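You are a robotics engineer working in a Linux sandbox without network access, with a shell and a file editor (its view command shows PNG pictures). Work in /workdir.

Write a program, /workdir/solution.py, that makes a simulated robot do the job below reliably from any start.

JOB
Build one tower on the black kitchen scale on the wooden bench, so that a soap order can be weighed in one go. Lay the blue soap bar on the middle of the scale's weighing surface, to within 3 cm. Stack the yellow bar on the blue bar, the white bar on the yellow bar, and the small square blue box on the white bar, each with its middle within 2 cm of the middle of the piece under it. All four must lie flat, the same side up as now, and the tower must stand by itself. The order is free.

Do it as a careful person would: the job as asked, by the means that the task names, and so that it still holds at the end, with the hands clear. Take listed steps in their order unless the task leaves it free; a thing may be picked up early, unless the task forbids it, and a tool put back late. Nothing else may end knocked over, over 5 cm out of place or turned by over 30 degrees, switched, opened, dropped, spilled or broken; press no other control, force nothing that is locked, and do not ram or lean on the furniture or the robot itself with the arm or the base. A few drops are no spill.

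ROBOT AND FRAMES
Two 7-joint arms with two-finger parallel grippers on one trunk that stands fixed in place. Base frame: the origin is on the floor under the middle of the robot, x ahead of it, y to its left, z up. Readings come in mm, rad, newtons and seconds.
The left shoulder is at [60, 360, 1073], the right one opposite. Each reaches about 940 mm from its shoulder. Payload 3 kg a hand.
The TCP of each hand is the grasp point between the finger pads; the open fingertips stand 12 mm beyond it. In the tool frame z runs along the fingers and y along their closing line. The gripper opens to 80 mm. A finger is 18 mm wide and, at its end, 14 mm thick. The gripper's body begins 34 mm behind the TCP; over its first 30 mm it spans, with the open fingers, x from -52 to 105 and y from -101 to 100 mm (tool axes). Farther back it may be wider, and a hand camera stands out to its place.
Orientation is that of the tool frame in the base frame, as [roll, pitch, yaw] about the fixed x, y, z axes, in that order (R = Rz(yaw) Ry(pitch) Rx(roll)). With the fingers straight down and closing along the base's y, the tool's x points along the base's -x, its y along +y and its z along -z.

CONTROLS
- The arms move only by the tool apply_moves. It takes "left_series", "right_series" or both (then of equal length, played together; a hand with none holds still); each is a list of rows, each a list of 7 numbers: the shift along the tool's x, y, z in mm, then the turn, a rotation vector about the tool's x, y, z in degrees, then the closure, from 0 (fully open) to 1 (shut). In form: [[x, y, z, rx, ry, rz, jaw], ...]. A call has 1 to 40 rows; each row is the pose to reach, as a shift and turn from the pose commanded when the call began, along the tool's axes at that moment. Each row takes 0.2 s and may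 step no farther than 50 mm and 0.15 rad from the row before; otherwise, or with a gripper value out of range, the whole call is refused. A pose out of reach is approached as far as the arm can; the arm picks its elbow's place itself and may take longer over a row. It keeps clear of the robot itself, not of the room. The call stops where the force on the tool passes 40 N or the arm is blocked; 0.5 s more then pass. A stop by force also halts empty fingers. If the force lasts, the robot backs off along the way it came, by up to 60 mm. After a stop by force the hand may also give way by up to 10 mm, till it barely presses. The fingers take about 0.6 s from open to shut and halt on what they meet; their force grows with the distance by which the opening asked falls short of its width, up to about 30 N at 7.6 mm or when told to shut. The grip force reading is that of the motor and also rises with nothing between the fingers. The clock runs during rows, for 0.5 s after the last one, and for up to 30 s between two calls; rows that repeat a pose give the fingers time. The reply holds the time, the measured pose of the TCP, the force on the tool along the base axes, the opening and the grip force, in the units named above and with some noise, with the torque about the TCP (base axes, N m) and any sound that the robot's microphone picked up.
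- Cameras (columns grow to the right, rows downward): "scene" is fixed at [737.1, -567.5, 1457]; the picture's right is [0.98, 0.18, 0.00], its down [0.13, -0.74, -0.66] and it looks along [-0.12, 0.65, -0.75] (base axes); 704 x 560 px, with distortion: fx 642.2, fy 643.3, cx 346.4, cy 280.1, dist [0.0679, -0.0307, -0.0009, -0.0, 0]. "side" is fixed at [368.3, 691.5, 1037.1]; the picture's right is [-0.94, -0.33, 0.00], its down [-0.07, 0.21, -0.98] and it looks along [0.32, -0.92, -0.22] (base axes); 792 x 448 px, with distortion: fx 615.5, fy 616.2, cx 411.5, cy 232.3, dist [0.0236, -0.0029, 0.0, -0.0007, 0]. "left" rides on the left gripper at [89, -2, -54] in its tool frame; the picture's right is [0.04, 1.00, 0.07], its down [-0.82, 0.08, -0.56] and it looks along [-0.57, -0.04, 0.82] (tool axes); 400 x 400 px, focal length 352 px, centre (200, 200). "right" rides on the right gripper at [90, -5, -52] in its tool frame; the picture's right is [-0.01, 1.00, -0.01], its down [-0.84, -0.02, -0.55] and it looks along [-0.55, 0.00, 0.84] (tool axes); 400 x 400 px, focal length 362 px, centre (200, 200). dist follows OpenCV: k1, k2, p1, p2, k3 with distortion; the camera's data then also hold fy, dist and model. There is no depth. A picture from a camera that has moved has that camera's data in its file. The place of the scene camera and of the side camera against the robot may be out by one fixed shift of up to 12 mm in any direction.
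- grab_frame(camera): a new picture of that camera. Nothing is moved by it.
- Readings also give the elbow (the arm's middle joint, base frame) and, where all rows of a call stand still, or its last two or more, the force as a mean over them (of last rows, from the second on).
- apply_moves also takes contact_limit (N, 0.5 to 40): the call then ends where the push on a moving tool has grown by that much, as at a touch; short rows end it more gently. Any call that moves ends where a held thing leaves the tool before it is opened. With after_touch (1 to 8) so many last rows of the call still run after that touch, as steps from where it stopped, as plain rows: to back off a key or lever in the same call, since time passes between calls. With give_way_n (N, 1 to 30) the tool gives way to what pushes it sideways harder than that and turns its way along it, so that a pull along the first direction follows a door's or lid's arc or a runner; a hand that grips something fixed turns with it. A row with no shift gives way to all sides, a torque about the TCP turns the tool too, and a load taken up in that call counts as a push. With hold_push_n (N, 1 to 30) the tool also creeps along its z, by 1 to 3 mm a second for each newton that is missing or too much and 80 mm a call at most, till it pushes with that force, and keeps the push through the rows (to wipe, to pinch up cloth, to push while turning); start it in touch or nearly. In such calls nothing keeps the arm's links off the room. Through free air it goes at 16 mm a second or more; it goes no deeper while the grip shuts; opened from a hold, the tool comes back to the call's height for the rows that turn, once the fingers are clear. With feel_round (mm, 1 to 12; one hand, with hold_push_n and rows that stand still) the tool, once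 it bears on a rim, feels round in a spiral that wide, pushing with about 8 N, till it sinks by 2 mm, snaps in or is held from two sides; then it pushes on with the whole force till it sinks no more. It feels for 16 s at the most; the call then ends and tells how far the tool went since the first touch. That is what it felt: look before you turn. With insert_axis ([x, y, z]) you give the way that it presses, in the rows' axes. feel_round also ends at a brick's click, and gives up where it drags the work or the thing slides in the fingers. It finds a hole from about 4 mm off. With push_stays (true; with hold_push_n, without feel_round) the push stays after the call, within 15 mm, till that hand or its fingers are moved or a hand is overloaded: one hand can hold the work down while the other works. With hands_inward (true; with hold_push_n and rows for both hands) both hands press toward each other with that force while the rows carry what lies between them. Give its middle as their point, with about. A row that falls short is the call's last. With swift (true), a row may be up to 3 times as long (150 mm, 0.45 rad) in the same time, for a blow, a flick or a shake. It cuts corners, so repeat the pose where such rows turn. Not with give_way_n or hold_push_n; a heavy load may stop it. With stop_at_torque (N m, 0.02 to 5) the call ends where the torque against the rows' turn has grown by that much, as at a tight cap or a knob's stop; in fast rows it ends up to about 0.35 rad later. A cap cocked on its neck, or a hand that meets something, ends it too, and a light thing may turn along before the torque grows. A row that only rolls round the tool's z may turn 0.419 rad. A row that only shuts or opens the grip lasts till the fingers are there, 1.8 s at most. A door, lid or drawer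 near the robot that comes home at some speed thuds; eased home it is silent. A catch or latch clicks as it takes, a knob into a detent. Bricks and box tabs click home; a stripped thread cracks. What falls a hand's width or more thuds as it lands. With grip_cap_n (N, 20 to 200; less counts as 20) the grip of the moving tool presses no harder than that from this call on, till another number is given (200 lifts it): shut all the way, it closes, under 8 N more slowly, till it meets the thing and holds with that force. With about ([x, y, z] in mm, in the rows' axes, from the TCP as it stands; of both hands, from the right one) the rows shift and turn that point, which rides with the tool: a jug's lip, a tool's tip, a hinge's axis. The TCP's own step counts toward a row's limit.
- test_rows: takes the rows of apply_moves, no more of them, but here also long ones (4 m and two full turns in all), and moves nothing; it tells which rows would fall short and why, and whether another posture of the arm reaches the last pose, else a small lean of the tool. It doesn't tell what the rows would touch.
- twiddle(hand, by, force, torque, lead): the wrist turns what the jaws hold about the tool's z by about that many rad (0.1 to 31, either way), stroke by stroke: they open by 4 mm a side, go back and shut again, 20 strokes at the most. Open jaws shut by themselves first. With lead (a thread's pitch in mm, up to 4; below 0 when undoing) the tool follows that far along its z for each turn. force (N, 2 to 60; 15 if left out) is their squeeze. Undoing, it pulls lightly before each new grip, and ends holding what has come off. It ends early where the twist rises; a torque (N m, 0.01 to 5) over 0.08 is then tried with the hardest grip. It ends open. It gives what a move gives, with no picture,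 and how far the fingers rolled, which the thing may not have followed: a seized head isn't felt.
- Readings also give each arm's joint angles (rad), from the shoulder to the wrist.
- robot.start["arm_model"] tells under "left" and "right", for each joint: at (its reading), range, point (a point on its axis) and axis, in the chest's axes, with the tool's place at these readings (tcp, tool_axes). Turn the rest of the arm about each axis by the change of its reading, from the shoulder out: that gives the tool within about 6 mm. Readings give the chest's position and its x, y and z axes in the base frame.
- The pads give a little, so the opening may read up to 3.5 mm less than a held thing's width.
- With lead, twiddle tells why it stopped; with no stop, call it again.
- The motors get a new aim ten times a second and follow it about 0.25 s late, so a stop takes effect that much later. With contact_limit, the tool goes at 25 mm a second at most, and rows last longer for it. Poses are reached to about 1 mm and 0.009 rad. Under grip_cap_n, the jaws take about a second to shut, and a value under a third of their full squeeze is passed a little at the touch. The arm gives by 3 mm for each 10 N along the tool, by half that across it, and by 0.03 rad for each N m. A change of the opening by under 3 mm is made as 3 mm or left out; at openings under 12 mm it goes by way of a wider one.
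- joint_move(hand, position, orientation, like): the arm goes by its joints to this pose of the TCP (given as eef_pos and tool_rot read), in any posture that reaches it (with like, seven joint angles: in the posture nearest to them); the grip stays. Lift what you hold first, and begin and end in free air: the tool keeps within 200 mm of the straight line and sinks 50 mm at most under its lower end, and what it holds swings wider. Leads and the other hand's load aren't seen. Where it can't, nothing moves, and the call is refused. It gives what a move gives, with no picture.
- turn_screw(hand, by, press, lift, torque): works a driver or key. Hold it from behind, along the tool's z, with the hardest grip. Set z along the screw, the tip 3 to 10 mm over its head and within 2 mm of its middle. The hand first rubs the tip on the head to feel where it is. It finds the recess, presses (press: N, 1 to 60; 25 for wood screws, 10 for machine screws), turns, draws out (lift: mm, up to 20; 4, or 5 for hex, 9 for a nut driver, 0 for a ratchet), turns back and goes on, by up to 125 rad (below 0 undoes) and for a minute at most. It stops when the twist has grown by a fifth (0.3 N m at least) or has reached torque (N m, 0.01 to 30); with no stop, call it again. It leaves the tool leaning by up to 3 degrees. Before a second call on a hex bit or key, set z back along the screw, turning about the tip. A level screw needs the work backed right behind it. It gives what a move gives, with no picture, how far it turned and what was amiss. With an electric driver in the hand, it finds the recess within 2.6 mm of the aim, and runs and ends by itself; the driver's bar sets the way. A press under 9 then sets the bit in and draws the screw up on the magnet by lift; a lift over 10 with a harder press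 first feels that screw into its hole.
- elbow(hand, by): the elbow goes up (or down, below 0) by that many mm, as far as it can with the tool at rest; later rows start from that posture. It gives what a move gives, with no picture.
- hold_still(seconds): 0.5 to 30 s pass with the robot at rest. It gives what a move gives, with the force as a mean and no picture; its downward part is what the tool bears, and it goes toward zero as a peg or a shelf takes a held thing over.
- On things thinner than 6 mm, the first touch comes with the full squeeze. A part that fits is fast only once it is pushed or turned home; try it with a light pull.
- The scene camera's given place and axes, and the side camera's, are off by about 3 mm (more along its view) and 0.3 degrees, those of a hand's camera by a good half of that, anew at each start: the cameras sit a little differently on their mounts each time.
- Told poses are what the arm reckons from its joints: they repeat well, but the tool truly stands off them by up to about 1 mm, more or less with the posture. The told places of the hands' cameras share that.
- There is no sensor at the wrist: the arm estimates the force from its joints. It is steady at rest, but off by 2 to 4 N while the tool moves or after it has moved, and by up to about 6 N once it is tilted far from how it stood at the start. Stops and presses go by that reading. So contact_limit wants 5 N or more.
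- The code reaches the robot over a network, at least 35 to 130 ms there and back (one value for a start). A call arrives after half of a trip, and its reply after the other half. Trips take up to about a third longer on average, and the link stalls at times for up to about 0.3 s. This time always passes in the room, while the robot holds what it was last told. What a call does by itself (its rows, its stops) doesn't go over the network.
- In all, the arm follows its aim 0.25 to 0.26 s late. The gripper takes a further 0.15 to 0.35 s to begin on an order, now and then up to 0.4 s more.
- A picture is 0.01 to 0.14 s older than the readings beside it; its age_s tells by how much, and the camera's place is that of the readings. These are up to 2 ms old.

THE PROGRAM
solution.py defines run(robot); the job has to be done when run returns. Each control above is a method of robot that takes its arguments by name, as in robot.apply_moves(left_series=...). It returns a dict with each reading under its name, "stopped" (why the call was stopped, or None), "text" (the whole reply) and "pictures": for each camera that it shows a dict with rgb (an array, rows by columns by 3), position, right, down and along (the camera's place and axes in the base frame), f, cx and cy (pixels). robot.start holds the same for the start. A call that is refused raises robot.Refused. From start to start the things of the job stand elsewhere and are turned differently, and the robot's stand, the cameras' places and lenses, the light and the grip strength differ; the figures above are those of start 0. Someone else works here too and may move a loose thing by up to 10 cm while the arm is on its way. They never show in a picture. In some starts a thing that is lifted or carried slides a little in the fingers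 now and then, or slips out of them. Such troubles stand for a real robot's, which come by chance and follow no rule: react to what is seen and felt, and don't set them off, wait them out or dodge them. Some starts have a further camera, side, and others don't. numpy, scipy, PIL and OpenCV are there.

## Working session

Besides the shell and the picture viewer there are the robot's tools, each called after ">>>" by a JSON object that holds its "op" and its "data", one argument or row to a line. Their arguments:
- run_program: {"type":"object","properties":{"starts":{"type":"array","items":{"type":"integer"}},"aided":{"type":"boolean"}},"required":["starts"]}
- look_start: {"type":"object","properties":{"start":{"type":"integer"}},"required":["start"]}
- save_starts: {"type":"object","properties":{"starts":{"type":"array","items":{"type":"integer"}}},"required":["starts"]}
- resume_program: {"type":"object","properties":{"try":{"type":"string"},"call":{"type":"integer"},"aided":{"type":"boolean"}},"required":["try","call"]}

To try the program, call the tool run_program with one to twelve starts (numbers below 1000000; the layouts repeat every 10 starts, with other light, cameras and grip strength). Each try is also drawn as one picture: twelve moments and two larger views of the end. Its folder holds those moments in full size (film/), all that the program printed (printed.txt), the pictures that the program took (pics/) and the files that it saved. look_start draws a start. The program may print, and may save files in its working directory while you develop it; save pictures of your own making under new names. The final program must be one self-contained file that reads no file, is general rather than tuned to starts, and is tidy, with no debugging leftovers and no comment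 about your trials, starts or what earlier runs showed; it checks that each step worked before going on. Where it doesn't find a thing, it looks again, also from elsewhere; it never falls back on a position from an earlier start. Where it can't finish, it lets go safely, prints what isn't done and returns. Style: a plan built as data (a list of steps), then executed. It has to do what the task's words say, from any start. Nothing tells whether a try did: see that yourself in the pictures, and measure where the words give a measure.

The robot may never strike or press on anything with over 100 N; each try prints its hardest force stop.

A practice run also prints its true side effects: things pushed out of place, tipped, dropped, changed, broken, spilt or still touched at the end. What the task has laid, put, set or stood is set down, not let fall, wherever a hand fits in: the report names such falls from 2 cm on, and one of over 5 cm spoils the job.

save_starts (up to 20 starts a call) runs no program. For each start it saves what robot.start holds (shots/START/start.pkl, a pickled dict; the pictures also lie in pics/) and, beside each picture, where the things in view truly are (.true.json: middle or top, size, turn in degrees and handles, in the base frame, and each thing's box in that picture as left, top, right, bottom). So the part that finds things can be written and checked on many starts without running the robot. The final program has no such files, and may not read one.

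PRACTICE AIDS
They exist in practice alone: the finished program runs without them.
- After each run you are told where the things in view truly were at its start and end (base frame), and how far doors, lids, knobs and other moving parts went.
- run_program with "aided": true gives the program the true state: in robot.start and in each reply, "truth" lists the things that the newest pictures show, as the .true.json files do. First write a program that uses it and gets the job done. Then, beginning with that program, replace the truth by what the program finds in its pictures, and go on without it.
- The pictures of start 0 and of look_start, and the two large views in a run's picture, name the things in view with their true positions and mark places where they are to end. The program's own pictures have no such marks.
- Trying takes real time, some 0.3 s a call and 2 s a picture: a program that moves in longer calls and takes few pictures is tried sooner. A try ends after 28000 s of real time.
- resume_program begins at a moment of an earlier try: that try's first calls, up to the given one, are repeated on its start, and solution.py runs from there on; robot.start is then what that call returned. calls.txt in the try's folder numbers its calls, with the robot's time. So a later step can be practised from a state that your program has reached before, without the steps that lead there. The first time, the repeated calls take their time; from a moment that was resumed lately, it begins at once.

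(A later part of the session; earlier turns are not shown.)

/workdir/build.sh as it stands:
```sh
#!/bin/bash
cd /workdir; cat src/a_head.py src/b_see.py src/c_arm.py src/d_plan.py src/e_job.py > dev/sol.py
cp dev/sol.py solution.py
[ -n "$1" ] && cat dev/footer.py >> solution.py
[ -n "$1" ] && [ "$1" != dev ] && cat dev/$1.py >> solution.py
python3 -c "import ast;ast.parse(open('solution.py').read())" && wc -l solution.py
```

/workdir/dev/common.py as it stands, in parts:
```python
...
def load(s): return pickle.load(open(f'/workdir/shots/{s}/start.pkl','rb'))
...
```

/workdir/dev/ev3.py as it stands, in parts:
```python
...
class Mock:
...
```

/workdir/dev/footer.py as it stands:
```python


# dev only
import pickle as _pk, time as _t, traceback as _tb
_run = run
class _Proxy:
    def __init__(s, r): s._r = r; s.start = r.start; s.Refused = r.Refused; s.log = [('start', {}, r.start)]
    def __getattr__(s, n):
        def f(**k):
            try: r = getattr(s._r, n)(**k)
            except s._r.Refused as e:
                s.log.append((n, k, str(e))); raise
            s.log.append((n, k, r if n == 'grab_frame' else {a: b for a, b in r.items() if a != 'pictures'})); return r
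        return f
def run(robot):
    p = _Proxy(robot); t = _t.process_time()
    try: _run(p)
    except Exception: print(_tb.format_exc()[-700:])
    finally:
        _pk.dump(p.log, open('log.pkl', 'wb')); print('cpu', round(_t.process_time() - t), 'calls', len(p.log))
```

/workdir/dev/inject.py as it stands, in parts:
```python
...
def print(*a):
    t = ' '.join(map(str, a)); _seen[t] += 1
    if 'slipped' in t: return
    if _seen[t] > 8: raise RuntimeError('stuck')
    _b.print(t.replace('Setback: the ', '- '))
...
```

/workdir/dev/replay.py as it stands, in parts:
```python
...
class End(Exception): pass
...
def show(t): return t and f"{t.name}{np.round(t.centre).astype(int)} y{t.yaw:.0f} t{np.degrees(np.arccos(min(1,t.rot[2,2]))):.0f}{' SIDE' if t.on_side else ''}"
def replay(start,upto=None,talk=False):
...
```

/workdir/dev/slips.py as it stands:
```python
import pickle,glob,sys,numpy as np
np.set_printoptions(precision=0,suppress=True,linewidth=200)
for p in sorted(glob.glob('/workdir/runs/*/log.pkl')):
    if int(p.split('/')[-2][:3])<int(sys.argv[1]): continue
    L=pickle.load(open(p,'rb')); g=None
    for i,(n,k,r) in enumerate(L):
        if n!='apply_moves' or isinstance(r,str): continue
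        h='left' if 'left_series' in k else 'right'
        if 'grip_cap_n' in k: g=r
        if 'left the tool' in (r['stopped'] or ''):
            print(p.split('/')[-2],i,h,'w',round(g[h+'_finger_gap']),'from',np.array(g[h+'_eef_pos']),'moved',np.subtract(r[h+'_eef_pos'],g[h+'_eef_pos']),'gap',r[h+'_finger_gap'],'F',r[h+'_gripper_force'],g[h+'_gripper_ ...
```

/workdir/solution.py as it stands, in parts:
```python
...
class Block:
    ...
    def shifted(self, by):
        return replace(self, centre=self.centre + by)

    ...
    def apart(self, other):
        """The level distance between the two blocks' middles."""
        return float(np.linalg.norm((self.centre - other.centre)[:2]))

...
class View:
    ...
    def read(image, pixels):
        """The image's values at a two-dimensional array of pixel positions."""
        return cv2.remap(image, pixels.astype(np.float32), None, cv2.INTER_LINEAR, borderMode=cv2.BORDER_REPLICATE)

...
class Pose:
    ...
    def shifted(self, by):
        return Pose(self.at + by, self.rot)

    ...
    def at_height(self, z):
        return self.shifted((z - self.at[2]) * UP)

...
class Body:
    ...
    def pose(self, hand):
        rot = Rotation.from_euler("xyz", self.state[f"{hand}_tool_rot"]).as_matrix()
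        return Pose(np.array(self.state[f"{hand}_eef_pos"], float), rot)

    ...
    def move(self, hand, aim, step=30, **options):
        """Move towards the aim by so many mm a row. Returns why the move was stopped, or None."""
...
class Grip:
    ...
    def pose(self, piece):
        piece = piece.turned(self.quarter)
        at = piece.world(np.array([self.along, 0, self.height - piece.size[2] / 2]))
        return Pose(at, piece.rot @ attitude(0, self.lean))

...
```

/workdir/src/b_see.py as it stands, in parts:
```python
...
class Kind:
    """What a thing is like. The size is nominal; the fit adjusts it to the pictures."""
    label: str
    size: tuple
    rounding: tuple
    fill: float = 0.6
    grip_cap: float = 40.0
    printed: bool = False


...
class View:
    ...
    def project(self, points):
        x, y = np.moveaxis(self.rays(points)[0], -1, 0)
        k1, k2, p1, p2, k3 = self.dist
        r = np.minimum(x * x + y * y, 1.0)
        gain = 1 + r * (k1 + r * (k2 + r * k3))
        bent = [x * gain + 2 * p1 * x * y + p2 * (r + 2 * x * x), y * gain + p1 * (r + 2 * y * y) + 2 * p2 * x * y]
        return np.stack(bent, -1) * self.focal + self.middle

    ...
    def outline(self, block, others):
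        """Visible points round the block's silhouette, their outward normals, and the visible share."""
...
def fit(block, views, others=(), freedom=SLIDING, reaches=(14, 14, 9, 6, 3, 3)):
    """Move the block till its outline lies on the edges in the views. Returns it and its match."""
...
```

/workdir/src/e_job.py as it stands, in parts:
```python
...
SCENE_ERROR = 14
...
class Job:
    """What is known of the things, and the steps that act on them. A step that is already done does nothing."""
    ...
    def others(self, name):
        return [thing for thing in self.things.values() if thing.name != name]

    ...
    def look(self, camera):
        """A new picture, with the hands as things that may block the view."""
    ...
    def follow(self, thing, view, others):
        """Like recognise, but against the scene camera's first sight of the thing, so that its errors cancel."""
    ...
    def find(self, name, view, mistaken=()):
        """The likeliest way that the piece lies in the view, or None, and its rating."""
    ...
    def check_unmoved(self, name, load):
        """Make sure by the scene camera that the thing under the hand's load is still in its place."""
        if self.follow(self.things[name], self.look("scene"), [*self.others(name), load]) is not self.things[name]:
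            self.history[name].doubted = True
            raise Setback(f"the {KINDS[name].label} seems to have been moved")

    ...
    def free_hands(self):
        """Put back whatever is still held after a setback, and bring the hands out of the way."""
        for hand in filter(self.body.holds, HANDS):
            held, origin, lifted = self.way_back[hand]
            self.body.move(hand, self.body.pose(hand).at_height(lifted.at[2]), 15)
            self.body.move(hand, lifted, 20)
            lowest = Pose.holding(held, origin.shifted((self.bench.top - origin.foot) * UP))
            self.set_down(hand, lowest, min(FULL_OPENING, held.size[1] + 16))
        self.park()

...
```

View /workdir/runs/021_start999999/film.png

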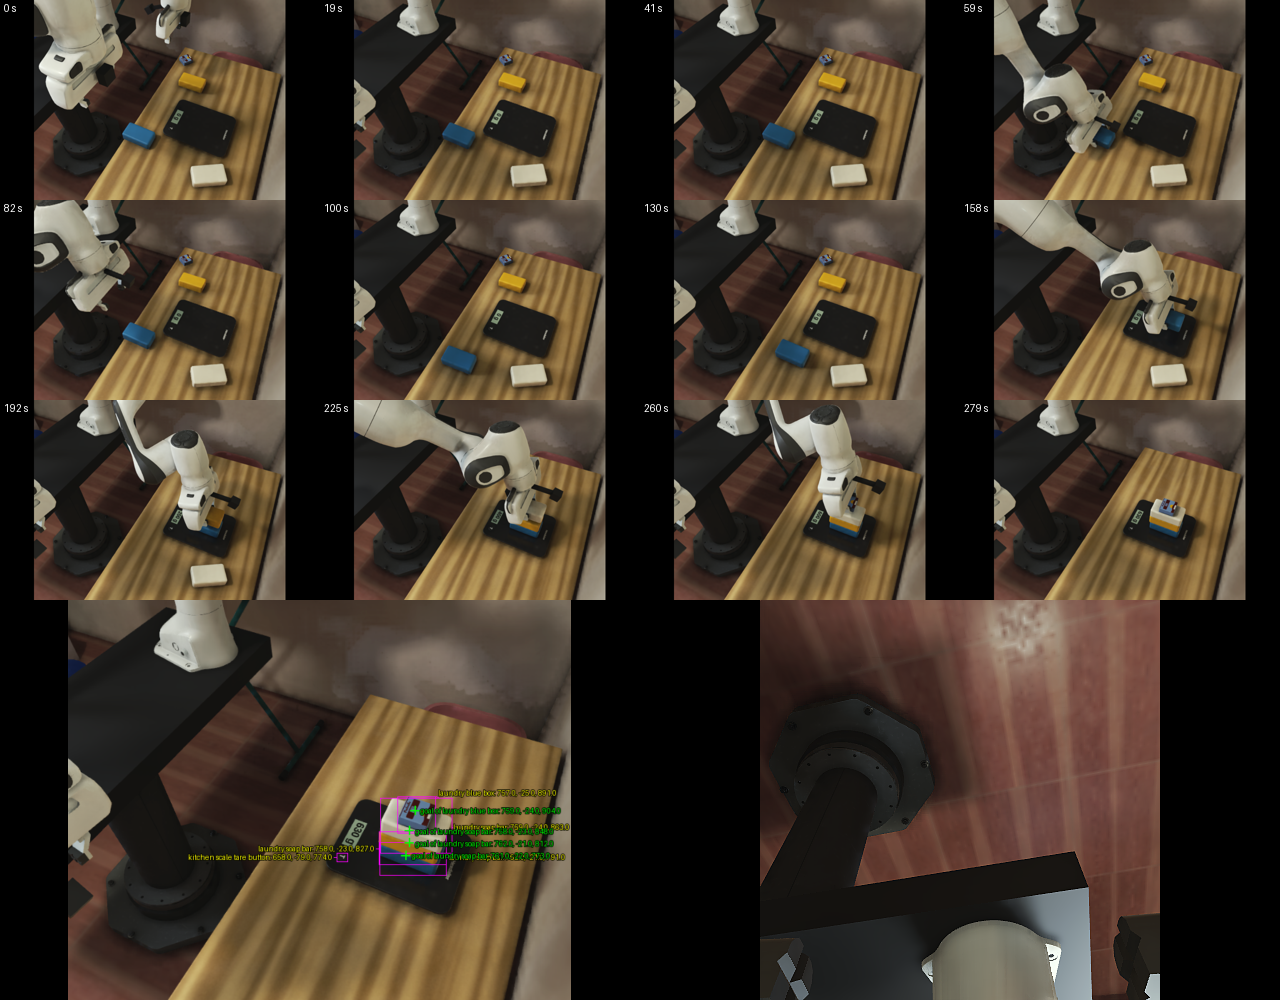

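```bash
cd /workdir && cp solution.py solution_v4_clean.py && cp -r src src_v4 && ./build.sh dev
```

```text
1406 solution.py
```

>>> {"op": "run_program", "data": {
  "starts": [999999,14562,703118],
  "aided": true
}}

```text
start 999999: the program ran to its end; ended at 202 s after 124 calls; force stops 0; side effects: none; picture: runs/022_start999999/film.png
truly, at the start (base frame, mm): laundry soap bar middle [572.0, -151.0, 773.0], turned -179.0 degrees; kitchen scale pan top [761.0, -22.0, 773.0], turned -89.0 degrees; laundry soap bar middle [640.0, 156.0, 773.0], turned -179.0 degrees; laundry soap bar middle [829.0, -178.0, 773.0], turned -149.0 degrees; laundry blue box middle [561.0, 278.0, 765.0], turned 144.0 degrees; kitchen scale tare button middle [658.0, -79.0, 774.0], slid to -0.0 (shut 0.0, open 2.0); kitchen scale middle [743.0, -22.0, 764.0], turned -89.0 degrees
truly, at the end (base frame, mm): laundry soap bar middle [763.0, -22.0, 791.0], turned -179.0 degrees; kitchen scale pan top [761.0, -22.0, 773.0], turned -89.0 degrees; laundry soap bar middle [759.0, -22.0, 827.0], turned -178.0 degrees; laundry soap bar middle [759.0, -24.0, 863.0], turned -178.0 degrees; laundry blue box middle [757.0, -24.0, 891.0], turned 92.0 degrees; kitchen scale tare button middle [658.0, -79.0, 774.0], slid to -0.0 (shut 0.0, open 2.0)
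truly, parts that move: kitchen scale tare button slides from 0 (shut) to 2 (open) mm: -0 at the start, -0 to -0 on the way, -0 at the end
Setback: the blue bar is not where it was expected.
The blue bar lies 1 mm from its place on the kitchen scale.
The yellow bar lies 2 mm from its place on the blue bar.
The white bar lies 2 mm from its place on the yellow bar.
The blue box lies 2 mm from its place on the white bar.
cpu 11 calls 125

start 14562: the program ran to its end; ended at 262 s after 150 calls; force stops 1, the hardest at 40 N; side effects: none; picture: runs/022_start14562/film.png
truly, at the start (base frame, mm): laundry soap bar middle [603.0, -227.0, 761.0], turned -178.0 degrees; kitchen scale pan top [774.0, -71.0, 761.0], turned -88.0 degrees; laundry soap bar middle [712.0, 121.0, 761.0], turned -178.0 degrees; laundry soap bar middle [871.0, -220.0, 761.0], turned -148.0 degrees; laundry blue box middle [606.0, 194.0, 753.0], turned -154.0 degrees; kitchen scale tare button middle [671.0, -129.0, 762.0], slid to -0.0 (shut 0.0, open 2.0); kitchen scale middle [756.0, -71.0, 752.0], turned -88.0 degrees
truly, at the end (base frame, mm): laundry soap bar middle [775.0, -70.0, 779.0], turned -179.0 degrees; kitchen scale pan top [774.0, -70.0, 761.0], turned -88.0 degrees; laundry soap bar middle [775.0, -70.0, 815.0], turned -178.0 degrees; laundry soap bar middle [775.0, -72.0, 851.0], turned -177.0 degrees; laundry blue box middle [776.0, -73.0, 879.0], turned -177.0 degrees; kitchen scale tare button middle [672.0, -128.0, 762.0], slid to -0.0 (shut 0.0, open 2.0)
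truly, parts that move: kitchen scale tare button slides from 0 (shut) to 2 (open) mm: -0 at the start, -0 to -0 on the way, -0 at the end
Setback: the piece slipped out of the fingers.
Setback: the piece slipped out of the fingers.
The blue bar lies 1 mm from its place on the kitchen scale.
The yellow bar lies 2 mm from its place on the blue bar.
The white bar lies 0 mm from its place on the yellow bar.
The blue box lies 4 mm from its place on the white bar.
cpu 16 calls 151

start 703118: the program ran to its end; ended at 402 s after 218 calls; force stops 0; side effects: none; picture: runs/022_start703118/film.png
truly, at the start (base frame, mm): laundry soap bar middle [768.0, -198.0, 759.0], turned -177.0 degrees; kitchen scale pan top [791.0, 20.0, 759.0], turned -87.0 degrees; laundry soap bar middle [644.0, 193.0, 759.0], turned -177.0 degrees; laundry soap bar middle [886.0, -151.0, 759.0], turned -147.0 degrees; laundry blue box middle [574.0, 290.0, 751.0], turned -91.0 degrees; kitchen scale tare button middle [690.0, -40.0, 760.0], slid to -0.0 (shut 0.0, open 2.0); kitchen scale middle [773.0, 20.0, 750.0], turned -87.0 degrees
truly, at the end (base frame, mm): laundry soap bar middle [791.0, 20.0, 777.0], turned -178.0 degrees; kitchen scale pan top [791.0, 20.0, 759.0], turned -87.0 degrees; laundry soap bar middle [792.0, 18.0, 813.0], turned -177.0 degrees; laundry soap bar middle [789.0, 17.0, 849.0], turned -177.0 degrees; laundry blue box middle [793.0, 15.0, 877.0], turned -87.0 degrees
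truly, parts that move: kitchen scale tare button slides from 0 (shut) to 2 (open) mm: -0 at the start, -0 to -0 on the way, -0 at the end
Setback: the piece slipped out of the fingers.
Setback: the yellow bar is not where it was expected.
Setback: the yellow bar seems to have been moved.
Setback: the piece slipped out of the fingers.
Setback: the piece slipped out of the fingers.
Setback: the piece slipped out of the fingers.
The blue bar lies 2 mm from its place on the kitchen scale.
The yellow bar lies 2 mm from its place on the blue bar.
The white bar lies 1 mm from its place on the yellow bar.
The blue box lies 3 mm from its place on the white bar.
cpu 24 calls 219
```

```bash
cd /workdir/dev && cat > t2.py <<'E'
import pickle,glob,numpy as np
np.set_printoptions(precision=1,suppress=True,linewidth=200)
G=[];O=[]
for p in sorted(glob.glob('/workdir/runs/*/log.pkl')):
    run=p.split('/')[-2]
    if int(run[:3])<11 or run[:3]=='019': continue
    L=pickle.load(open(p,'rb'))
    for i,(n,k,r) in enumerate(L[:-1]):
        if n!='apply_moves' or isinstance(r,str): continue
        h='left' if 'left_series' in k else 'right'; rows=k[h+'_series']
        if 'grip_cap_n' in k:
            G.append([r['time']-L[i-1][2]['time'],r[h+'_finger_gap'],r[h+'_gripper_force'],L[i+1][2][h+'_finger_gap'],L[i+1][2][h+'_gripper_force'],k['grip_cap_n']])
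            if G[-1][2]<12 or '999999' in run: print(run,i,np.array(G[-1]))
        elif not any(rows[-1][:6]) and L[i-1][2][h+'_gripper_force']>8 and rows[-1][6]<1: O.append(r[h+'_finger_gap']-80*(1-rows[-1][6]))
        if run[:3]=='022' and 'passed its' in (r['stopped'] or ''): print(run,i,'40N', 'contact_limit' in k, r['stopped'][:20],r[h+'_finger_gap'])
print(len(G),np.percentile(G,[0,5,50,100],axis=0)); print(np.percentile(O,[0,5,50,100]))
E
python3 t2.py; cat > t1.py <<'E'
from replay import *
ims=[]; cu=sol.Job.check_unmoved
def f(self,name,load):
    try: cu(self,name,load)
    except sol.Setback:
        r=self.robot; m=Mock(r.start); m.pic=r.L[r.i][2]['pictures']['scene']; self.robot=m; v=self.look('scene'); self.robot=r
        t=self.shown.get(self.things[name],self.things[name]); o=[*self.others(name),load]
        print(show(t),v.outline(t,o)[2],[(show(a),b) for a,b in (sol.fit(t,[v],o,reaches=q) for q in ((7,5,3,3),(35,30,20,12,6,3)))])
        im=m.pic['rgb'][...,::-1].copy(); c=v.project(t.centre).astype(int); S=3
        mp=cv2.cvtColor((v.maps[name]*255).astype(np.uint8),cv2.COLOR_GRAY2BGR)
        a,b=[cv2.resize(x[c[1]-60:c[1]+50,c[0]-65:c[0]+65],None,fx=S,fy=S,interpolation=cv2.INTER_CUBIC) for x in (im,mp)]
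        for p in v.project(v.outline(t,o)[0]): cv2.circle(b,tuple(np.round((p-c+(65.5,60.5))*S).astype(int)),1,(0,255,0),-1)
        ims.extend([a,b]); raise End()
sol.Job.check_unmoved=f
replay('022_start703118'); cv2.imwrite('z.png',np.hstack(ims))
E
python3 t1.py | tail -2; python3 slips.py 22
```

```text
yellow[791  13 814] y2 t0 0.675 [('yellow[792  12 814] y1 t0', 0.0), ('yellow[792  12 814] y2 t0', 0.0)]
end 96 
022_start14562 29 right w 55 from [ 602. -228.  764.] moved [ 0. -1. 54.] gap 24.4 F 0.0 21.2
022_start14562 50 right w 55 from [ 601. -227.  765.] moved [77. 70. 56.] gap 45.0 F 0.0 20.5
022_start703118 52 left w 55 from [643. 192. 763.] moved [ 69. -81.  74.] gap 0.0 F 25.0 32.7
022_start703118 123 right w 55 from [ 887. -153.  764.] moved [ 0. -0. 90.] gap 2.9 F 0.0 32.4
022_start703118 144 right w 55 from [ 887. -155.  763.] moved [-25.  45. 110.] gap 0.0 F 0.2 31.7
022_start703118 164 right w 55 from [ 879. -144.  763.] moved [ 0.  0. 74.] gap 0.0 F 18.9 32.2Traceback (most recent call last):
  File "/workdir/dev/t2.py", line 14, in <module>
    elif not any(rows[-1][:6]) and L[i-1][2][h+'_gripper_force']>8 and rows[-1][6]<1: O.append(r[h+'_finger_gap']-80*(1-rows[-1][6]))
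                                   ~~~~~~~~~^^^^^^^^^^^^^^^^^^^^
KeyError: 'left_gripper_force'
```

View /workdir/dev/z.png

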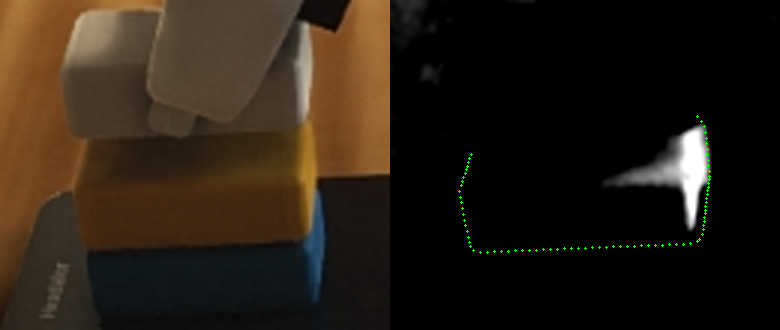

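```bash
cd /workdir/dev && sed -i "s/L\[i-1\]\[2\]\[h+'_gripper_force'\]>8/L[i-1][2].get(h+'_gripper_force',0)>8/" t2.py && python3 t2.py
```

```text
022_start14562 14 40N True stopped in row 1 (ri 0.0
022_start999999 43 [ 1.5 55.1 41.4 55.1 41.6 40. ]
022_start999999 65 [ 1.8 55.1 41.1 55.1 40.8 40. ]
022_start999999 87 [ 2.1 55.1 40.8 55.1 41.1 40. ]
022_start999999 109 [ 2.4 43.9 18.8 43.9 18.2 20. ]
346 [[ 1.4 19.5 15.9  0.   0.  20. ]
 [ 1.6 36.  17.2 19.8  0.1 20. ]
 [ 2.1 55.  27.8 55.  26.2 40. ]
 [ 3.4 64.4 44.6 64.4 44.4 40. ]]
[-0.6 -0.5 -0.1  0.6]
```

```bash
cd /workdir && python3 - <<'E'
def sub(f,a,b):
    s=open(f).read(); assert s.count(a)==1,(f,a,s.count(a)); open(f,'w').write(s.replace(a,b))
f='src/e_job.py'
sub(f,'''        """Make sure by the scene camera that the thing under the hand's load is still in its place."""
        if self.follow(self.things[name], self.look("scene"), [*self.others(name), load]) is not self.things[name]:
''','''        """Make sure that the scene camera does not show the thing elsewhere; the load's shadow may hide it."""
        thing, view = self.things[name], self.look("scene")
        view.blockers.append(load)
        seen = self.follow(thing, view, self.others(name)) or self.find(name, view)[0]
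        if seen and seen.apart(thing) > SCENE_ERROR:
''')
sub(f,'''            self.body.move(hand, self.body.pose(hand).at_height(lifted.at[2]), 15)
            self.body.move(hand, lifted, 20)
''','''            if np.linalg.norm((self.body.pose(hand).at - lifted.at)[:2]) > 10:
                self.body.move(hand, self.body.pose(hand).at_height(lifted.at[2]), 15)
                self.body.move(hand, lifted, 20)
''')
E
./build.sh; awk 'length>120' solution.py; cd dev; cat > t4.py <<'E'
# the base check, with the base believed to be elsewhere
from replay import *
cu=sol.Job.check_unmoved
def f(self,name,load):
    r=self.robot; m=Mock(r.start); m.pic=r.L[r.i+1][2]['pictures']['scene']; true=self.things[name]; out=[]
    for d in ((0,0,0),(60,0,0),(0,-70,0),(-25,20,0)):
        self.robot=m; keep=dict(self.things)
        for q in ('blue','yellow','white') if name!='scale' else ('scale',):
            if q in keep and keep[q].apart(true)<30: self.things[q]=keep[q].shifted(np.array(d))
        try: cu(self,name,load); out.append('ok')
        except sol.Setback: out.append('moved')
        self.things=keep; self.history[name].doubted=False
    self.robot=r; print(name,out); cu(self,name,load)
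sol.Job.check_unmoved=f
for s in ('022_start703118','022_start999999','022_start14562'): replay(s)
E
python3 t4.py | grep -v "Setback\|lies"
```

```text
1390 solution.py
scale ['ok', 'moved', 'moved', 'moved']
blue ['ok', 'moved', 'moved', 'moved']
yellow ['ok', 'ok', 'ok', 'ok']
end 105 diverged at 105: apply_moves vs grab_frame
scale ['ok', 'moved', 'moved', 'moved']
blue ['ok', 'ok', 'ok', 'ok']
yellow ['ok', 'moved', 'ok', 'ok']
white ['ok', 'moved', 'ok', 'moved']
scale ['ok', 'moved', 'moved', 'moved']
blue ['ok', 'ok', 'ok', 'moved']
yellow ['ok', 'ok', 'ok', 'ok']
white ['ok', 'ok', 'moved', 'moved']
```

>>> {"op": "run_program", "data": {
  "starts": [60020,411,88132,5553,271824,9195,640016,31417,777778,20269,123450,86421]
}}

```text
start 60020: the program ran to its end; ended at 213 s after 125 calls; force stops 0; side effects: none; picture: runs/023_start60020/film.png
truly, at the start (base frame, mm): laundry soap bar middle [729.0, -247.0, 768.0], turned -176.0 degrees; kitchen scale pan top [808.0, -29.0, 768.0], turned -86.0 degrees; laundry soap bar middle [629.0, 121.0, 768.0], turned -176.0 degrees; laundry soap bar middle [853.0, -227.0, 768.0], turned -146.0 degrees; laundry blue box middle [641.0, 218.0, 760.0], turned -149.0 degrees; kitchen scale middle [790.0, -30.0, 759.0], turned -86.0 degrees; kitchen scale tare button middle [708.0, -91.0, 769.0], slid to -0.0 (shut 0.0, open 2.0)
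truly, at the end (base frame, mm): laundry soap bar middle [808.0, -28.0, 786.0], turned -176.0 degrees; kitchen scale pan top [808.0, -29.0, 768.0], turned -86.0 degrees; laundry soap bar middle [805.0, -27.0, 822.0], turned -176.0 degrees; laundry soap bar middle [807.0, -30.0, 858.0], turned -176.0 degrees; laundry blue box middle [805.0, -30.0, 886.0], turned -177.0 degrees
truly, parts that move: kitchen scale tare button slides from 0 (shut) to 2 (open) mm: -0 at the start, -0 to -0 on the way, -0 at the end
Setback: the blue bar is not where it was expected.
Setback: the blue bar is not where it was expected.
The blue bar lies 2 mm from its place on the kitchen scale.
The yellow bar lies 4 mm from its place on the blue bar.
The white bar lies 1 mm from its place on the yellow bar.
The blue box lies 3 mm from its place on the white bar.

start 411: the program ran to its end; ended at 301 s after 171 calls; force stops 0; side effects: none; picture: runs/023_start411/film.png
truly, at the start (base frame, mm): laundry soap bar middle [636.0, -212.0, 776.0], turned 178.0 degrees; kitchen scale pan top [785.0, -50.0, 776.0], turned -92.0 degrees; laundry soap bar middle [678.0, 147.0, 776.0], turned 178.0 degrees; laundry soap bar middle [794.0, -240.0, 776.0], turned -152.0 degrees; laundry blue box middle [583.0, 231.0, 768.0], turned 125.0 degrees; kitchen scale tare button middle [679.0, -101.0, 777.0], slid to -0.0 (shut 0.0, open 2.0); kitchen scale middle [767.0, -49.0, 767.0], turned -92.0 degrees
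truly, at the end (base frame, mm): laundry soap bar middle [785.0, -50.0, 794.0], turned 178.0 degrees; kitchen scale pan top [785.0, -50.0, 776.0], turned -92.0 degrees; laundry soap bar middle [780.0, -51.0, 830.0], turned 178.0 degrees; laundry soap bar middle [786.0, -52.0, 866.0], turned 178.0 degrees; laundry blue box middle [781.0, -53.0, 894.0], turned 88.0 degrees; kitchen scale tare button middle [679.0, -101.0, 777.0], slid to -0.0 (shut 0.0, open 2.0)
truly, parts that move: kitchen scale tare button slides from 0 (shut) to 2 (open) mm: -0 at the start, -0 to -0 on the way, -0 at the end
Setback: the piece slipped out of the fingers.
Setback: the piece slipped out of the fingers.
Setback: the white bar had to be moved aside first.
The blue bar lies 3 mm from its place on the kitchen scale.
The yellow bar lies 2 mm from its place on the blue bar.
The white bar lies 2 mm from its place on the yellow bar.
The blue box lies 2 mm from its place on the white bar.

start 88132: the program ran to its end; ended at 187 s after 109 calls; force stops 0; side effects: none; picture: runs/023_start88132/film.png
truly, at the start (base frame, mm): laundry soap bar middle [603.0, -227.0, 761.0], turned -178.0 degrees; kitchen scale pan top [774.0, -71.0, 761.0], turned -88.0 degrees; laundry soap bar middle [712.0, 121.0, 761.0], turned -178.0 degrees; laundry soap bar middle [871.0, -220.0, 761.0], turned -148.0 degrees; laundry blue box middle [606.0, 194.0, 753.0], turned -154.0 degrees; kitchen scale tare button middle [671.0, -129.0, 762.0], slid to -0.0 (shut 0.0, open 2.0); kitchen scale middle [756.0, -71.0, 752.0], turned -88.0 degrees
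truly, at the end (base frame, mm): laundry soap bar middle [775.0, -72.0, 779.0], turned -179.0 degrees; kitchen scale pan top [774.0, -71.0, 761.0], turned -88.0 degrees; laundry soap bar middle [774.0, -70.0, 815.0], turned -179.0 degrees; laundry soap bar middle [774.0, -71.0, 851.0], turned -179.0 degrees; laundry blue box middle [775.0, -70.0, 879.0], turned -179.0 degrees; kitchen scale tare button middle [671.0, -129.0, 762.0], slid to -0.0 (shut 0.0, open 2.0)
truly, parts that move: kitchen scale tare button slides from 0 (shut) to 2 (open) mm: -0 at the start, -0 to -0 on the way, -0 at the end
The blue bar lies 1 mm from its place on the kitchen scale.
The yellow bar lies 0 mm from its place on the blue bar.
The white bar lies 1 mm from its place on the yellow bar.
The blue box lies 1 mm from its place on the white bar.

start 5553: the program ran to its end; ended at 190 s after 109 calls; force stops 0; side effects: none; picture: runs/023_start5553/film.png
truly, at the start (base frame, mm): laundry soap bar middle [654.0, -164.0, 769.0], turned -176.0 degrees; kitchen scale pan top [810.0, 8.0, 769.0], turned -86.0 degrees; laundry soap bar middle [660.0, 177.0, 769.0], turned -176.0 degrees; laundry soap bar middle [864.0, -151.0, 769.0], turned -146.0 degrees; laundry blue box middle [582.0, 329.0, 761.0], turned 123.0 degrees; kitchen scale tare button middle [711.0, -55.0, 770.0], slid to -0.0 (shut 0.0, open 2.0); kitchen scale middle [792.0, 6.0, 760.0], turned -86.0 degrees
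truly, at the end (base frame, mm): laundry soap bar middle [813.0, 6.0, 787.0], turned -176.0 degrees; kitchen scale pan top [810.0, 8.0, 769.0], turned -86.0 degrees; laundry soap bar middle [813.0, 6.0, 823.0], turned -176.0 degrees; laundry soap bar middle [812.0, 3.0, 859.0], turned -175.0 degrees; laundry blue box middle [812.0, 4.0, 887.0], turned 95.0 degrees
truly, parts that move: kitchen scale tare button slides from 0 (shut) to 2 (open) mm: -0 at the start, -0 to -0 on the way, -0 at the end
The blue bar lies 1 mm from its place on the kitchen scale.
The yellow bar lies 3 mm from its place on the blue bar.
The white bar lies 1 mm from its place on the yellow bar.
The blue box lies 2 mm from its place on the white bar.

start 271824: the program ran to its end; ended at 203 s after 116 calls; force stops 0; side effects: none; picture: runs/023_start271824/film.png
truly, at the start (base frame, mm): laundry soap bar middle [709.0, -333.0, 770.0], turned 176.0 degrees; kitchen scale pan top [795.0, -139.0, 770.0], turned -94.0 degrees; laundry soap bar middle [659.0, 40.0, 770.0], turned 176.0 degrees; laundry soap bar middle [850.0, -297.0, 770.0], turned -154.0 degrees; laundry blue box middle [606.0, 123.0, 762.0], turned 174.0 degrees; kitchen scale tare button middle [687.0, -187.0, 771.0], slid to -0.0 (shut 0.0, open 2.0); kitchen scale middle [777.0, -138.0, 761.0], turned -94.0 degrees
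truly, at the end (base frame, mm): laundry soap bar middle [795.0, -139.0, 788.0], turned 176.0 degrees; kitchen scale pan top [795.0, -139.0, 770.0], turned -94.0 degrees; laundry soap bar middle [795.0, -138.0, 824.0], turned 175.0 degrees; laundry soap bar middle [795.0, -138.0, 860.0], turned 175.0 degrees; laundry blue box middle [795.0, -137.0, 888.0], turned 175.0 degrees; kitchen scale tare button middle [687.0, -187.0, 771.0], slid to -0.0 (shut 0.0, open 2.0)
truly, parts that move: kitchen scale tare button slides from 0 (shut) to 2 (open) mm: -0 at the start, -0 to -0 on the way, -0 at the end
Setback: the blue box is not where it was expected.
The blue bar lies 1 mm from its place on the kitchen scale.
The yellow bar lies 1 mm from its place on the blue bar.
The white bar lies 0 mm from its place on the yellow bar.
The blue box lies 1 mm from its place on the white bar.

start 9195: the program ran to its end; ended at 990 s after 525 calls; force stops 0; side effects: none; picture: runs/023_start9195/film.png
truly, at the start (base frame, mm): laundry soap bar middle [684.0, -254.0, 768.0], turned -179.0 degrees; kitchen scale pan top [800.0, -45.0, 768.0], turned -89.0 degrees; laundry soap bar middle [685.0, 148.0, 768.0], turned -179.0 degrees; laundry soap bar middle [848.0, -238.0, 768.0], turned -149.0 degrees; laundry blue box middle [668.0, 236.0, 760.0], turned 78.0 degrees; kitchen scale tare button middle [697.0, -101.0, 769.0], slid to -0.0 (shut 0.0, open 2.0); kitchen scale middle [782.0, -45.0, 759.0], turned -89.0 degrees
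truly, at the end (base frame, mm): laundry soap bar middle [686.0, -306.0, 768.0], turned -179.0 degrees; kitchen scale pan top [800.0, -45.0, 768.0], turned -89.0 degrees; laundry soap bar middle [685.0, 148.0, 768.0], turned -179.0 degrees; laundry soap bar middle [848.0, -238.0, 768.0], turned -149.0 degrees; laundry blue box middle [668.0, 236.0, 760.0], turned 78.0 degrees; kitchen scale tare button middle [697.0, -101.0, 769.0], slid to -0.0 (shut 0.0, open 2.0)
truly, parts that move: kitchen scale tare button slides from 0 (shut) to 2 (open) mm: -0 at the start, -0 to -0 on the way, -0 at the end; laundry light switch turns from -8 (shut) to 8 (open) degrees: 8 at the start, 8 to 8 on the way, 8 at the end
Setback: the blue bar is not where it was expected.
Setback: no way was found to move the white bar.
Setback: no way was found to move the white bar.
Setback: no way was found to move the white bar.
Setback: no way was found to move the white bar.
Setback: no way was found to move the white bar.
Setback: no way was found to move the white bar.
Setback: no way was found to move the white bar.
Setback: no way was found to move the white bar.
Setback: no way was found to move the white bar.
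Setback: no way was found to move the white bar.
Setback: no way was found to move the white bar.
Setback: no way was found to move the white bar.
Setback: no way was found to move the white bar.
Setback: no way was found to move the white bar.
Setback: no way was found to move the white bar.
Setback: no way was found to move the white bar.
Setback: no way was found to move the white bar.
Setback: no way was found to move the white bar.
Setback: no way was found to move the white bar.
Setback: no way was found to move the white bar.
Setback: no way was found to move the white bar.
Setback: no way was found to move the white bar.
Setback: no way was found to move the white bar.
Setback: no way was found to move the white bar.
Setback: no way was found to move the white bar.
Setback: no way was found to move the white bar.
Setback: no way was found to move the white bar.
Setback: no way was found to move the white bar.
Setback: no way was found to move the white bar.
Setback: no way was found to move the white bar.
Setback: no way was found to move the white bar.
Setback: no way was found to move the white bar.
Setback: no way was found to move the white bar.
Setback: no way was found to move the white bar.
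Setback: no way was found to move the white bar.
Setback: no way was found to move the white bar.
Setback: no way was found to move the white bar.
Setback: no way was found to move the white bar.
Setback: no way was found to move the white bar.
Not done: the blue bar is not in its place on the kitchen scale.
Not done: the yellow bar is not in its place on the blue bar.
Not done: the white bar is not in its place on the yellow bar.
Not done: the blue box is not in its place on the white bar.

start 640016: the program ran to its end; ended at 217 s after 128 calls; force stops 0; side effects: none; picture: runs/023_start640016/film.png
truly, at the start (base frame, mm): laundry soap bar middle [631.0, -278.0, 762.0], turned 177.0 degrees; kitchen scale pan top [761.0, -86.0, 762.0], turned -93.0 degrees; laundry soap bar middle [598.0, 84.0, 762.0], turned 177.0 degrees; laundry soap bar middle [811.0, -276.0, 762.0], turned -153.0 degrees; laundry blue box middle [581.0, 193.0, 754.0], turned -45.0 degrees; kitchen scale tare button middle [654.0, -135.0, 763.0], slid to -0.0 (shut 0.0, open 2.0); kitchen scale middle [743.0, -85.0, 753.0], turned -93.0 degrees
truly, at the end (base frame, mm): laundry soap bar middle [762.0, -86.0, 780.0], turned 176.0 degrees; kitchen scale pan top [761.0, -86.0, 762.0], turned -93.0 degrees; laundry soap bar middle [763.0, -88.0, 816.0], turned 177.0 degrees; laundry soap bar middle [761.0, -87.0, 852.0], turned 177.0 degrees; laundry blue box middle [761.0, -88.0, 880.0], turned -92.0 degrees; kitchen scale tare button middle [654.0, -135.0, 763.0], slid to -0.0 (shut 0.0, open 2.0)
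truly, parts that move: kitchen scale tare button slides from 0 (shut) to 2 (open) mm: -0 at the start, -0 to -0 on the way, -0 at the end
Setback: the piece slipped out of the fingers.
The blue bar lies 0 mm from its place on the kitchen scale.
The yellow bar lies 1 mm from its place on the blue bar.
The white bar lies 0 mm from its place on the yellow bar.
The blue box lies 1 mm from its place on the white bar.

start 31417: the program ran to its end; ended at 220 s after 125 calls; force stops 0; side effects: none; picture: runs/023_start31417/film.png
truly, at the start (base frame, mm): laundry soap bar middle [569.0, -178.0, 773.0], turned -179.0 degrees; kitchen scale pan top [760.0, -26.0, 773.0], turned -89.0 degrees; laundry soap bar middle [619.0, 151.0, 773.0], turned -179.0 degrees; laundry soap bar middle [824.0, -218.0, 773.0], turned -149.0 degrees; laundry blue box middle [647.0, 233.0, 765.0], turned 93.0 degrees; kitchen scale tare button middle [658.0, -83.0, 774.0], slid to -0.0 (shut 0.0, open 2.0); kitchen scale middle [742.0, -26.0, 764.0], turned -89.0 degrees
truly, at the end (base frame, mm): laundry soap bar middle [762.0, -24.0, 791.0], turned -179.0 degrees; kitchen scale pan top [760.0, -26.0, 773.0], turned -89.0 degrees; laundry soap bar middle [757.0, -22.0, 827.0], turned -179.0 degrees; laundry soap bar middle [759.0, -24.0, 863.0], turned -178.0 degrees; laundry blue box middle [757.0, -23.0, 891.0], turned 92.0 degrees; kitchen scale tare button middle [658.0, -83.0, 774.0], slid to -0.0 (shut 0.0, open 2.0)
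truly, parts that move: kitchen scale tare button slides from 0 (shut) to 2 (open) mm: -0 at the start, -0 to -0 on the way, -0 at the end; laundry light switch turns from -8 (shut) to 8 (open) degrees: 8 at the start, 8 to 8 on the way, 8 at the end
Setback: the yellow bar is not where it was expected.
Setback: the yellow bar is not where it was expected.
The blue bar lies 1 mm from its place on the kitchen scale.
The yellow bar lies 2 mm from its place on the blue bar.
The white bar lies 2 mm from its place on the yellow bar.
The blue box lies 2 mm from its place on the white bar.

start 777778: the program ran to its end; ended at 181 s after 109 calls; force stops 0; side effects: none; picture: runs/023_start777778/film.png
truly, at the start (base frame, mm): laundry soap bar middle [768.0, -198.0, 759.0], turned -177.0 degrees; kitchen scale pan top [791.0, 20.0, 759.0], turned -87.0 degrees; laundry soap bar middle [644.0, 193.0, 759.0], turned -177.0 degrees; laundry soap bar middle [886.0, -151.0, 759.0], turned -147.0 degrees; laundry blue box middle [574.0, 290.0, 751.0], turned -91.0 degrees; kitchen scale tare button middle [690.0, -40.0, 760.0], slid to -0.0 (shut 0.0, open 2.0); kitchen scale middle [773.0, 20.0, 750.0], turned -87.0 degrees
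truly, at the end (base frame, mm): laundry soap bar middle [794.0, 19.0, 777.0], turned -177.0 degrees; kitchen scale pan top [791.0, 20.0, 759.0], turned -87.0 degrees; laundry soap bar middle [791.0, 19.0, 813.0], turned -177.0 degrees; laundry soap bar middle [792.0, 17.0, 849.0], turned -177.0 degrees; laundry blue box middle [791.0, 17.0, 877.0], turned -87.0 degrees
truly, parts that move: kitchen scale tare button slides from 0 (shut) to 2 (open) mm: -0 at the start, -0 to -0 on the way, -0 at the end
The blue bar lies 0 mm from its place on the kitchen scale.
The yellow bar lies 2 mm from its place on the blue bar.
The white bar lies 1 mm from its place on the yellow bar.
The blue box lies 2 mm from its place on the white bar.

start 20269: the program ran to its end; ended at 189 s after 109 calls; force stops 0; side effects: none; picture: runs/023_start20269/film.png
truly, at the start (base frame, mm): laundry soap bar middle [572.0, -152.0, 773.0], turned -179.0 degrees; kitchen scale pan top [761.0, -22.0, 773.0], turned -89.0 degrees; laundry soap bar middle [640.0, 156.0, 773.0], turned -179.0 degrees; laundry soap bar middle [828.0, -178.0, 773.0], turned -149.0 degrees; laundry blue box middle [561.0, 278.0, 765.0], turned 144.0 degrees; kitchen scale tare button middle [658.0, -79.0, 774.0], slid to -0.0 (shut 0.0, open 2.0); kitchen scale middle [743.0, -22.0, 764.0], turned -89.0 degrees
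truly, at the end (base frame, mm): laundry soap bar middle [761.0, -20.0, 791.0], turned -179.0 degrees; kitchen scale pan top [761.0, -22.0, 773.0], turned -89.0 degrees; laundry soap bar middle [759.0, -17.0, 827.0], turned -179.0 degrees; laundry soap bar middle [760.0, -18.0, 863.0], turned -179.0 degrees; laundry blue box middle [758.0, -16.0, 891.0], turned 91.0 degrees; kitchen scale tare button middle [658.0, -79.0, 774.0], slid to -0.0 (shut 0.0, open 2.0)
truly, parts that move: kitchen scale tare button slides from 0 (shut) to 2 (open) mm: -0 at the start, -0 to -0 on the way, -0 at the end
The blue bar lies 3 mm from its place on the kitchen scale.
The yellow bar lies 1 mm from its place on the blue bar.
The white bar lies 2 mm from its place on the yellow bar.
The blue box lies 1 mm from its place on the white bar.

start 123450: the program ran to its end; ended at 254 s after 139 calls; force stops 0; side effects: none; picture: runs/023_start123450/film.png
truly, at the start (base frame, mm): laundry soap bar middle [729.0, -247.0, 768.0], turned -176.0 degrees; kitchen scale pan top [808.0, -29.0, 768.0], turned -86.0 degrees; laundry soap bar middle [629.0, 121.0, 768.0], turned -176.0 degrees; laundry soap bar middle [853.0, -227.0, 768.0], turned -146.0 degrees; laundry blue box middle [641.0, 218.0, 760.0], turned -149.0 degrees; kitchen scale tare button middle [708.0, -91.0, 769.0], slid to -0.0 (shut 0.0, open 2.0); kitchen scale middle [790.0, -30.0, 759.0], turned -86.0 degrees
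truly, at the end (base frame, mm): laundry soap bar middle [809.0, -27.0, 786.0], turned -176.0 degrees; kitchen scale pan top [808.0, -29.0, 768.0], turned -86.0 degrees; laundry soap bar middle [808.0, -24.0, 822.0], turned -176.0 degrees; laundry soap bar middle [807.0, -26.0, 858.0], turned -176.0 degrees; laundry blue box middle [808.0, -24.0, 886.0], turned -176.0 degrees
truly, parts that move: kitchen scale tare button slides from 0 (shut) to 2 (open) mm: -0 at the start, -0 to -0 on the way, -0 at the end
Setback: the white bar is not where it was expected.
Setback: the piece slipped out of the fingers.
The blue bar lies 2 mm from its place on the kitchen scale.
The yellow bar lies 2 mm from its place on the blue bar.
The white bar lies 2 mm from its place on the yellow bar.
The blue box lies 1 mm from its place on the white bar.

start 86421: the program ran to its end; ended at 193 s after 110 calls; force stops 1, the hardest at 40 N; side effects: none; picture: runs/023_start86421/film.png
truly, at the start (base frame, mm): laundry soap bar middle [636.0, -212.0, 776.0], turned 178.0 degrees; kitchen scale pan top [785.0, -50.0, 776.0], turned -92.0 degrees; laundry soap bar middle [678.0, 147.0, 776.0], turned 178.0 degrees; laundry soap bar middle [794.0, -240.0, 776.0], turned -152.0 degrees; laundry blue box middle [583.0, 231.0, 768.0], turned 125.0 degrees; kitchen scale tare button middle [679.0, -101.0, 777.0], slid to -0.0 (shut 0.0, open 2.0); kitchen scale middle [767.0, -49.0, 767.0], turned -92.0 degrees
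truly, at the end (base frame, mm): laundry soap bar middle [785.0, -51.0, 794.0], turned 178.0 degrees; kitchen scale pan top [785.0, -50.0, 776.0], turned -92.0 degrees; laundry soap bar middle [782.0, -51.0, 830.0], turned 178.0 degrees; laundry soap bar middle [782.0, -50.0, 866.0], turned 178.0 degrees; laundry blue box middle [779.0, -51.0, 894.0], turned 88.0 degrees; kitchen scale tare button middle [679.0, -101.0, 777.0], slid to -0.0 (shut 0.0, open 2.0)
truly, parts that move: kitchen scale tare button slides from 0 (shut) to 2 (open) mm: -0 at the start, -0 to -0 on the way, -0 at the end
The blue bar lies 2 mm from its place on the kitchen scale.
The yellow bar lies 1 mm from its place on the blue bar.
The white bar lies 2 mm from its place on the yellow bar.
The blue box lies 1 mm from its place on the white bar.
```

```bash
cd /workdir && md5sum solution.py runs/023_start9195/solution.py && cp solution.py solution_v5_clean.py && cp -r src src_v5; ls runs/023_start9195/pics | grep png | sed 's/.png//' | head -24 | tr '\n' ' '; cd dev; python3 - <<'E'
import glob,cv2,numpy as np
P=[p for p in sorted(glob.glob('/workdir/runs/023_start9195/pics/*.png')) if '000_' not in p][:15]
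ims=[]
for p in P:
    im=cv2.resize(cv2.imread(p),(300,260),interpolation=cv2.INTER_AREA); cv2.putText(im,p.split('/')[-1][:-4],(3,12),0,.45,(0,255,0)); ims.append(im)
cv2.imwrite('z.png',np.vstack([np.hstack(ims[i:i+5]) for i in (0,5,10)]))
E
```

```text
921b705067c31dffa8b1bee201b7cf6f  solution.py
921b705067c31dffa8b1bee201b7cf6f  runs/023_start9195/solution.py
000_left 000_right 000_scene 000_side 007_scene 011_right 013_right 024_scene 025_scene 030_right 032_right 037_scene 038_scene 039_scene 040_scene 044_right 051_right 054_scene 055_scene 056_scene 060_right 066_right 070_scene 071_scene 
```

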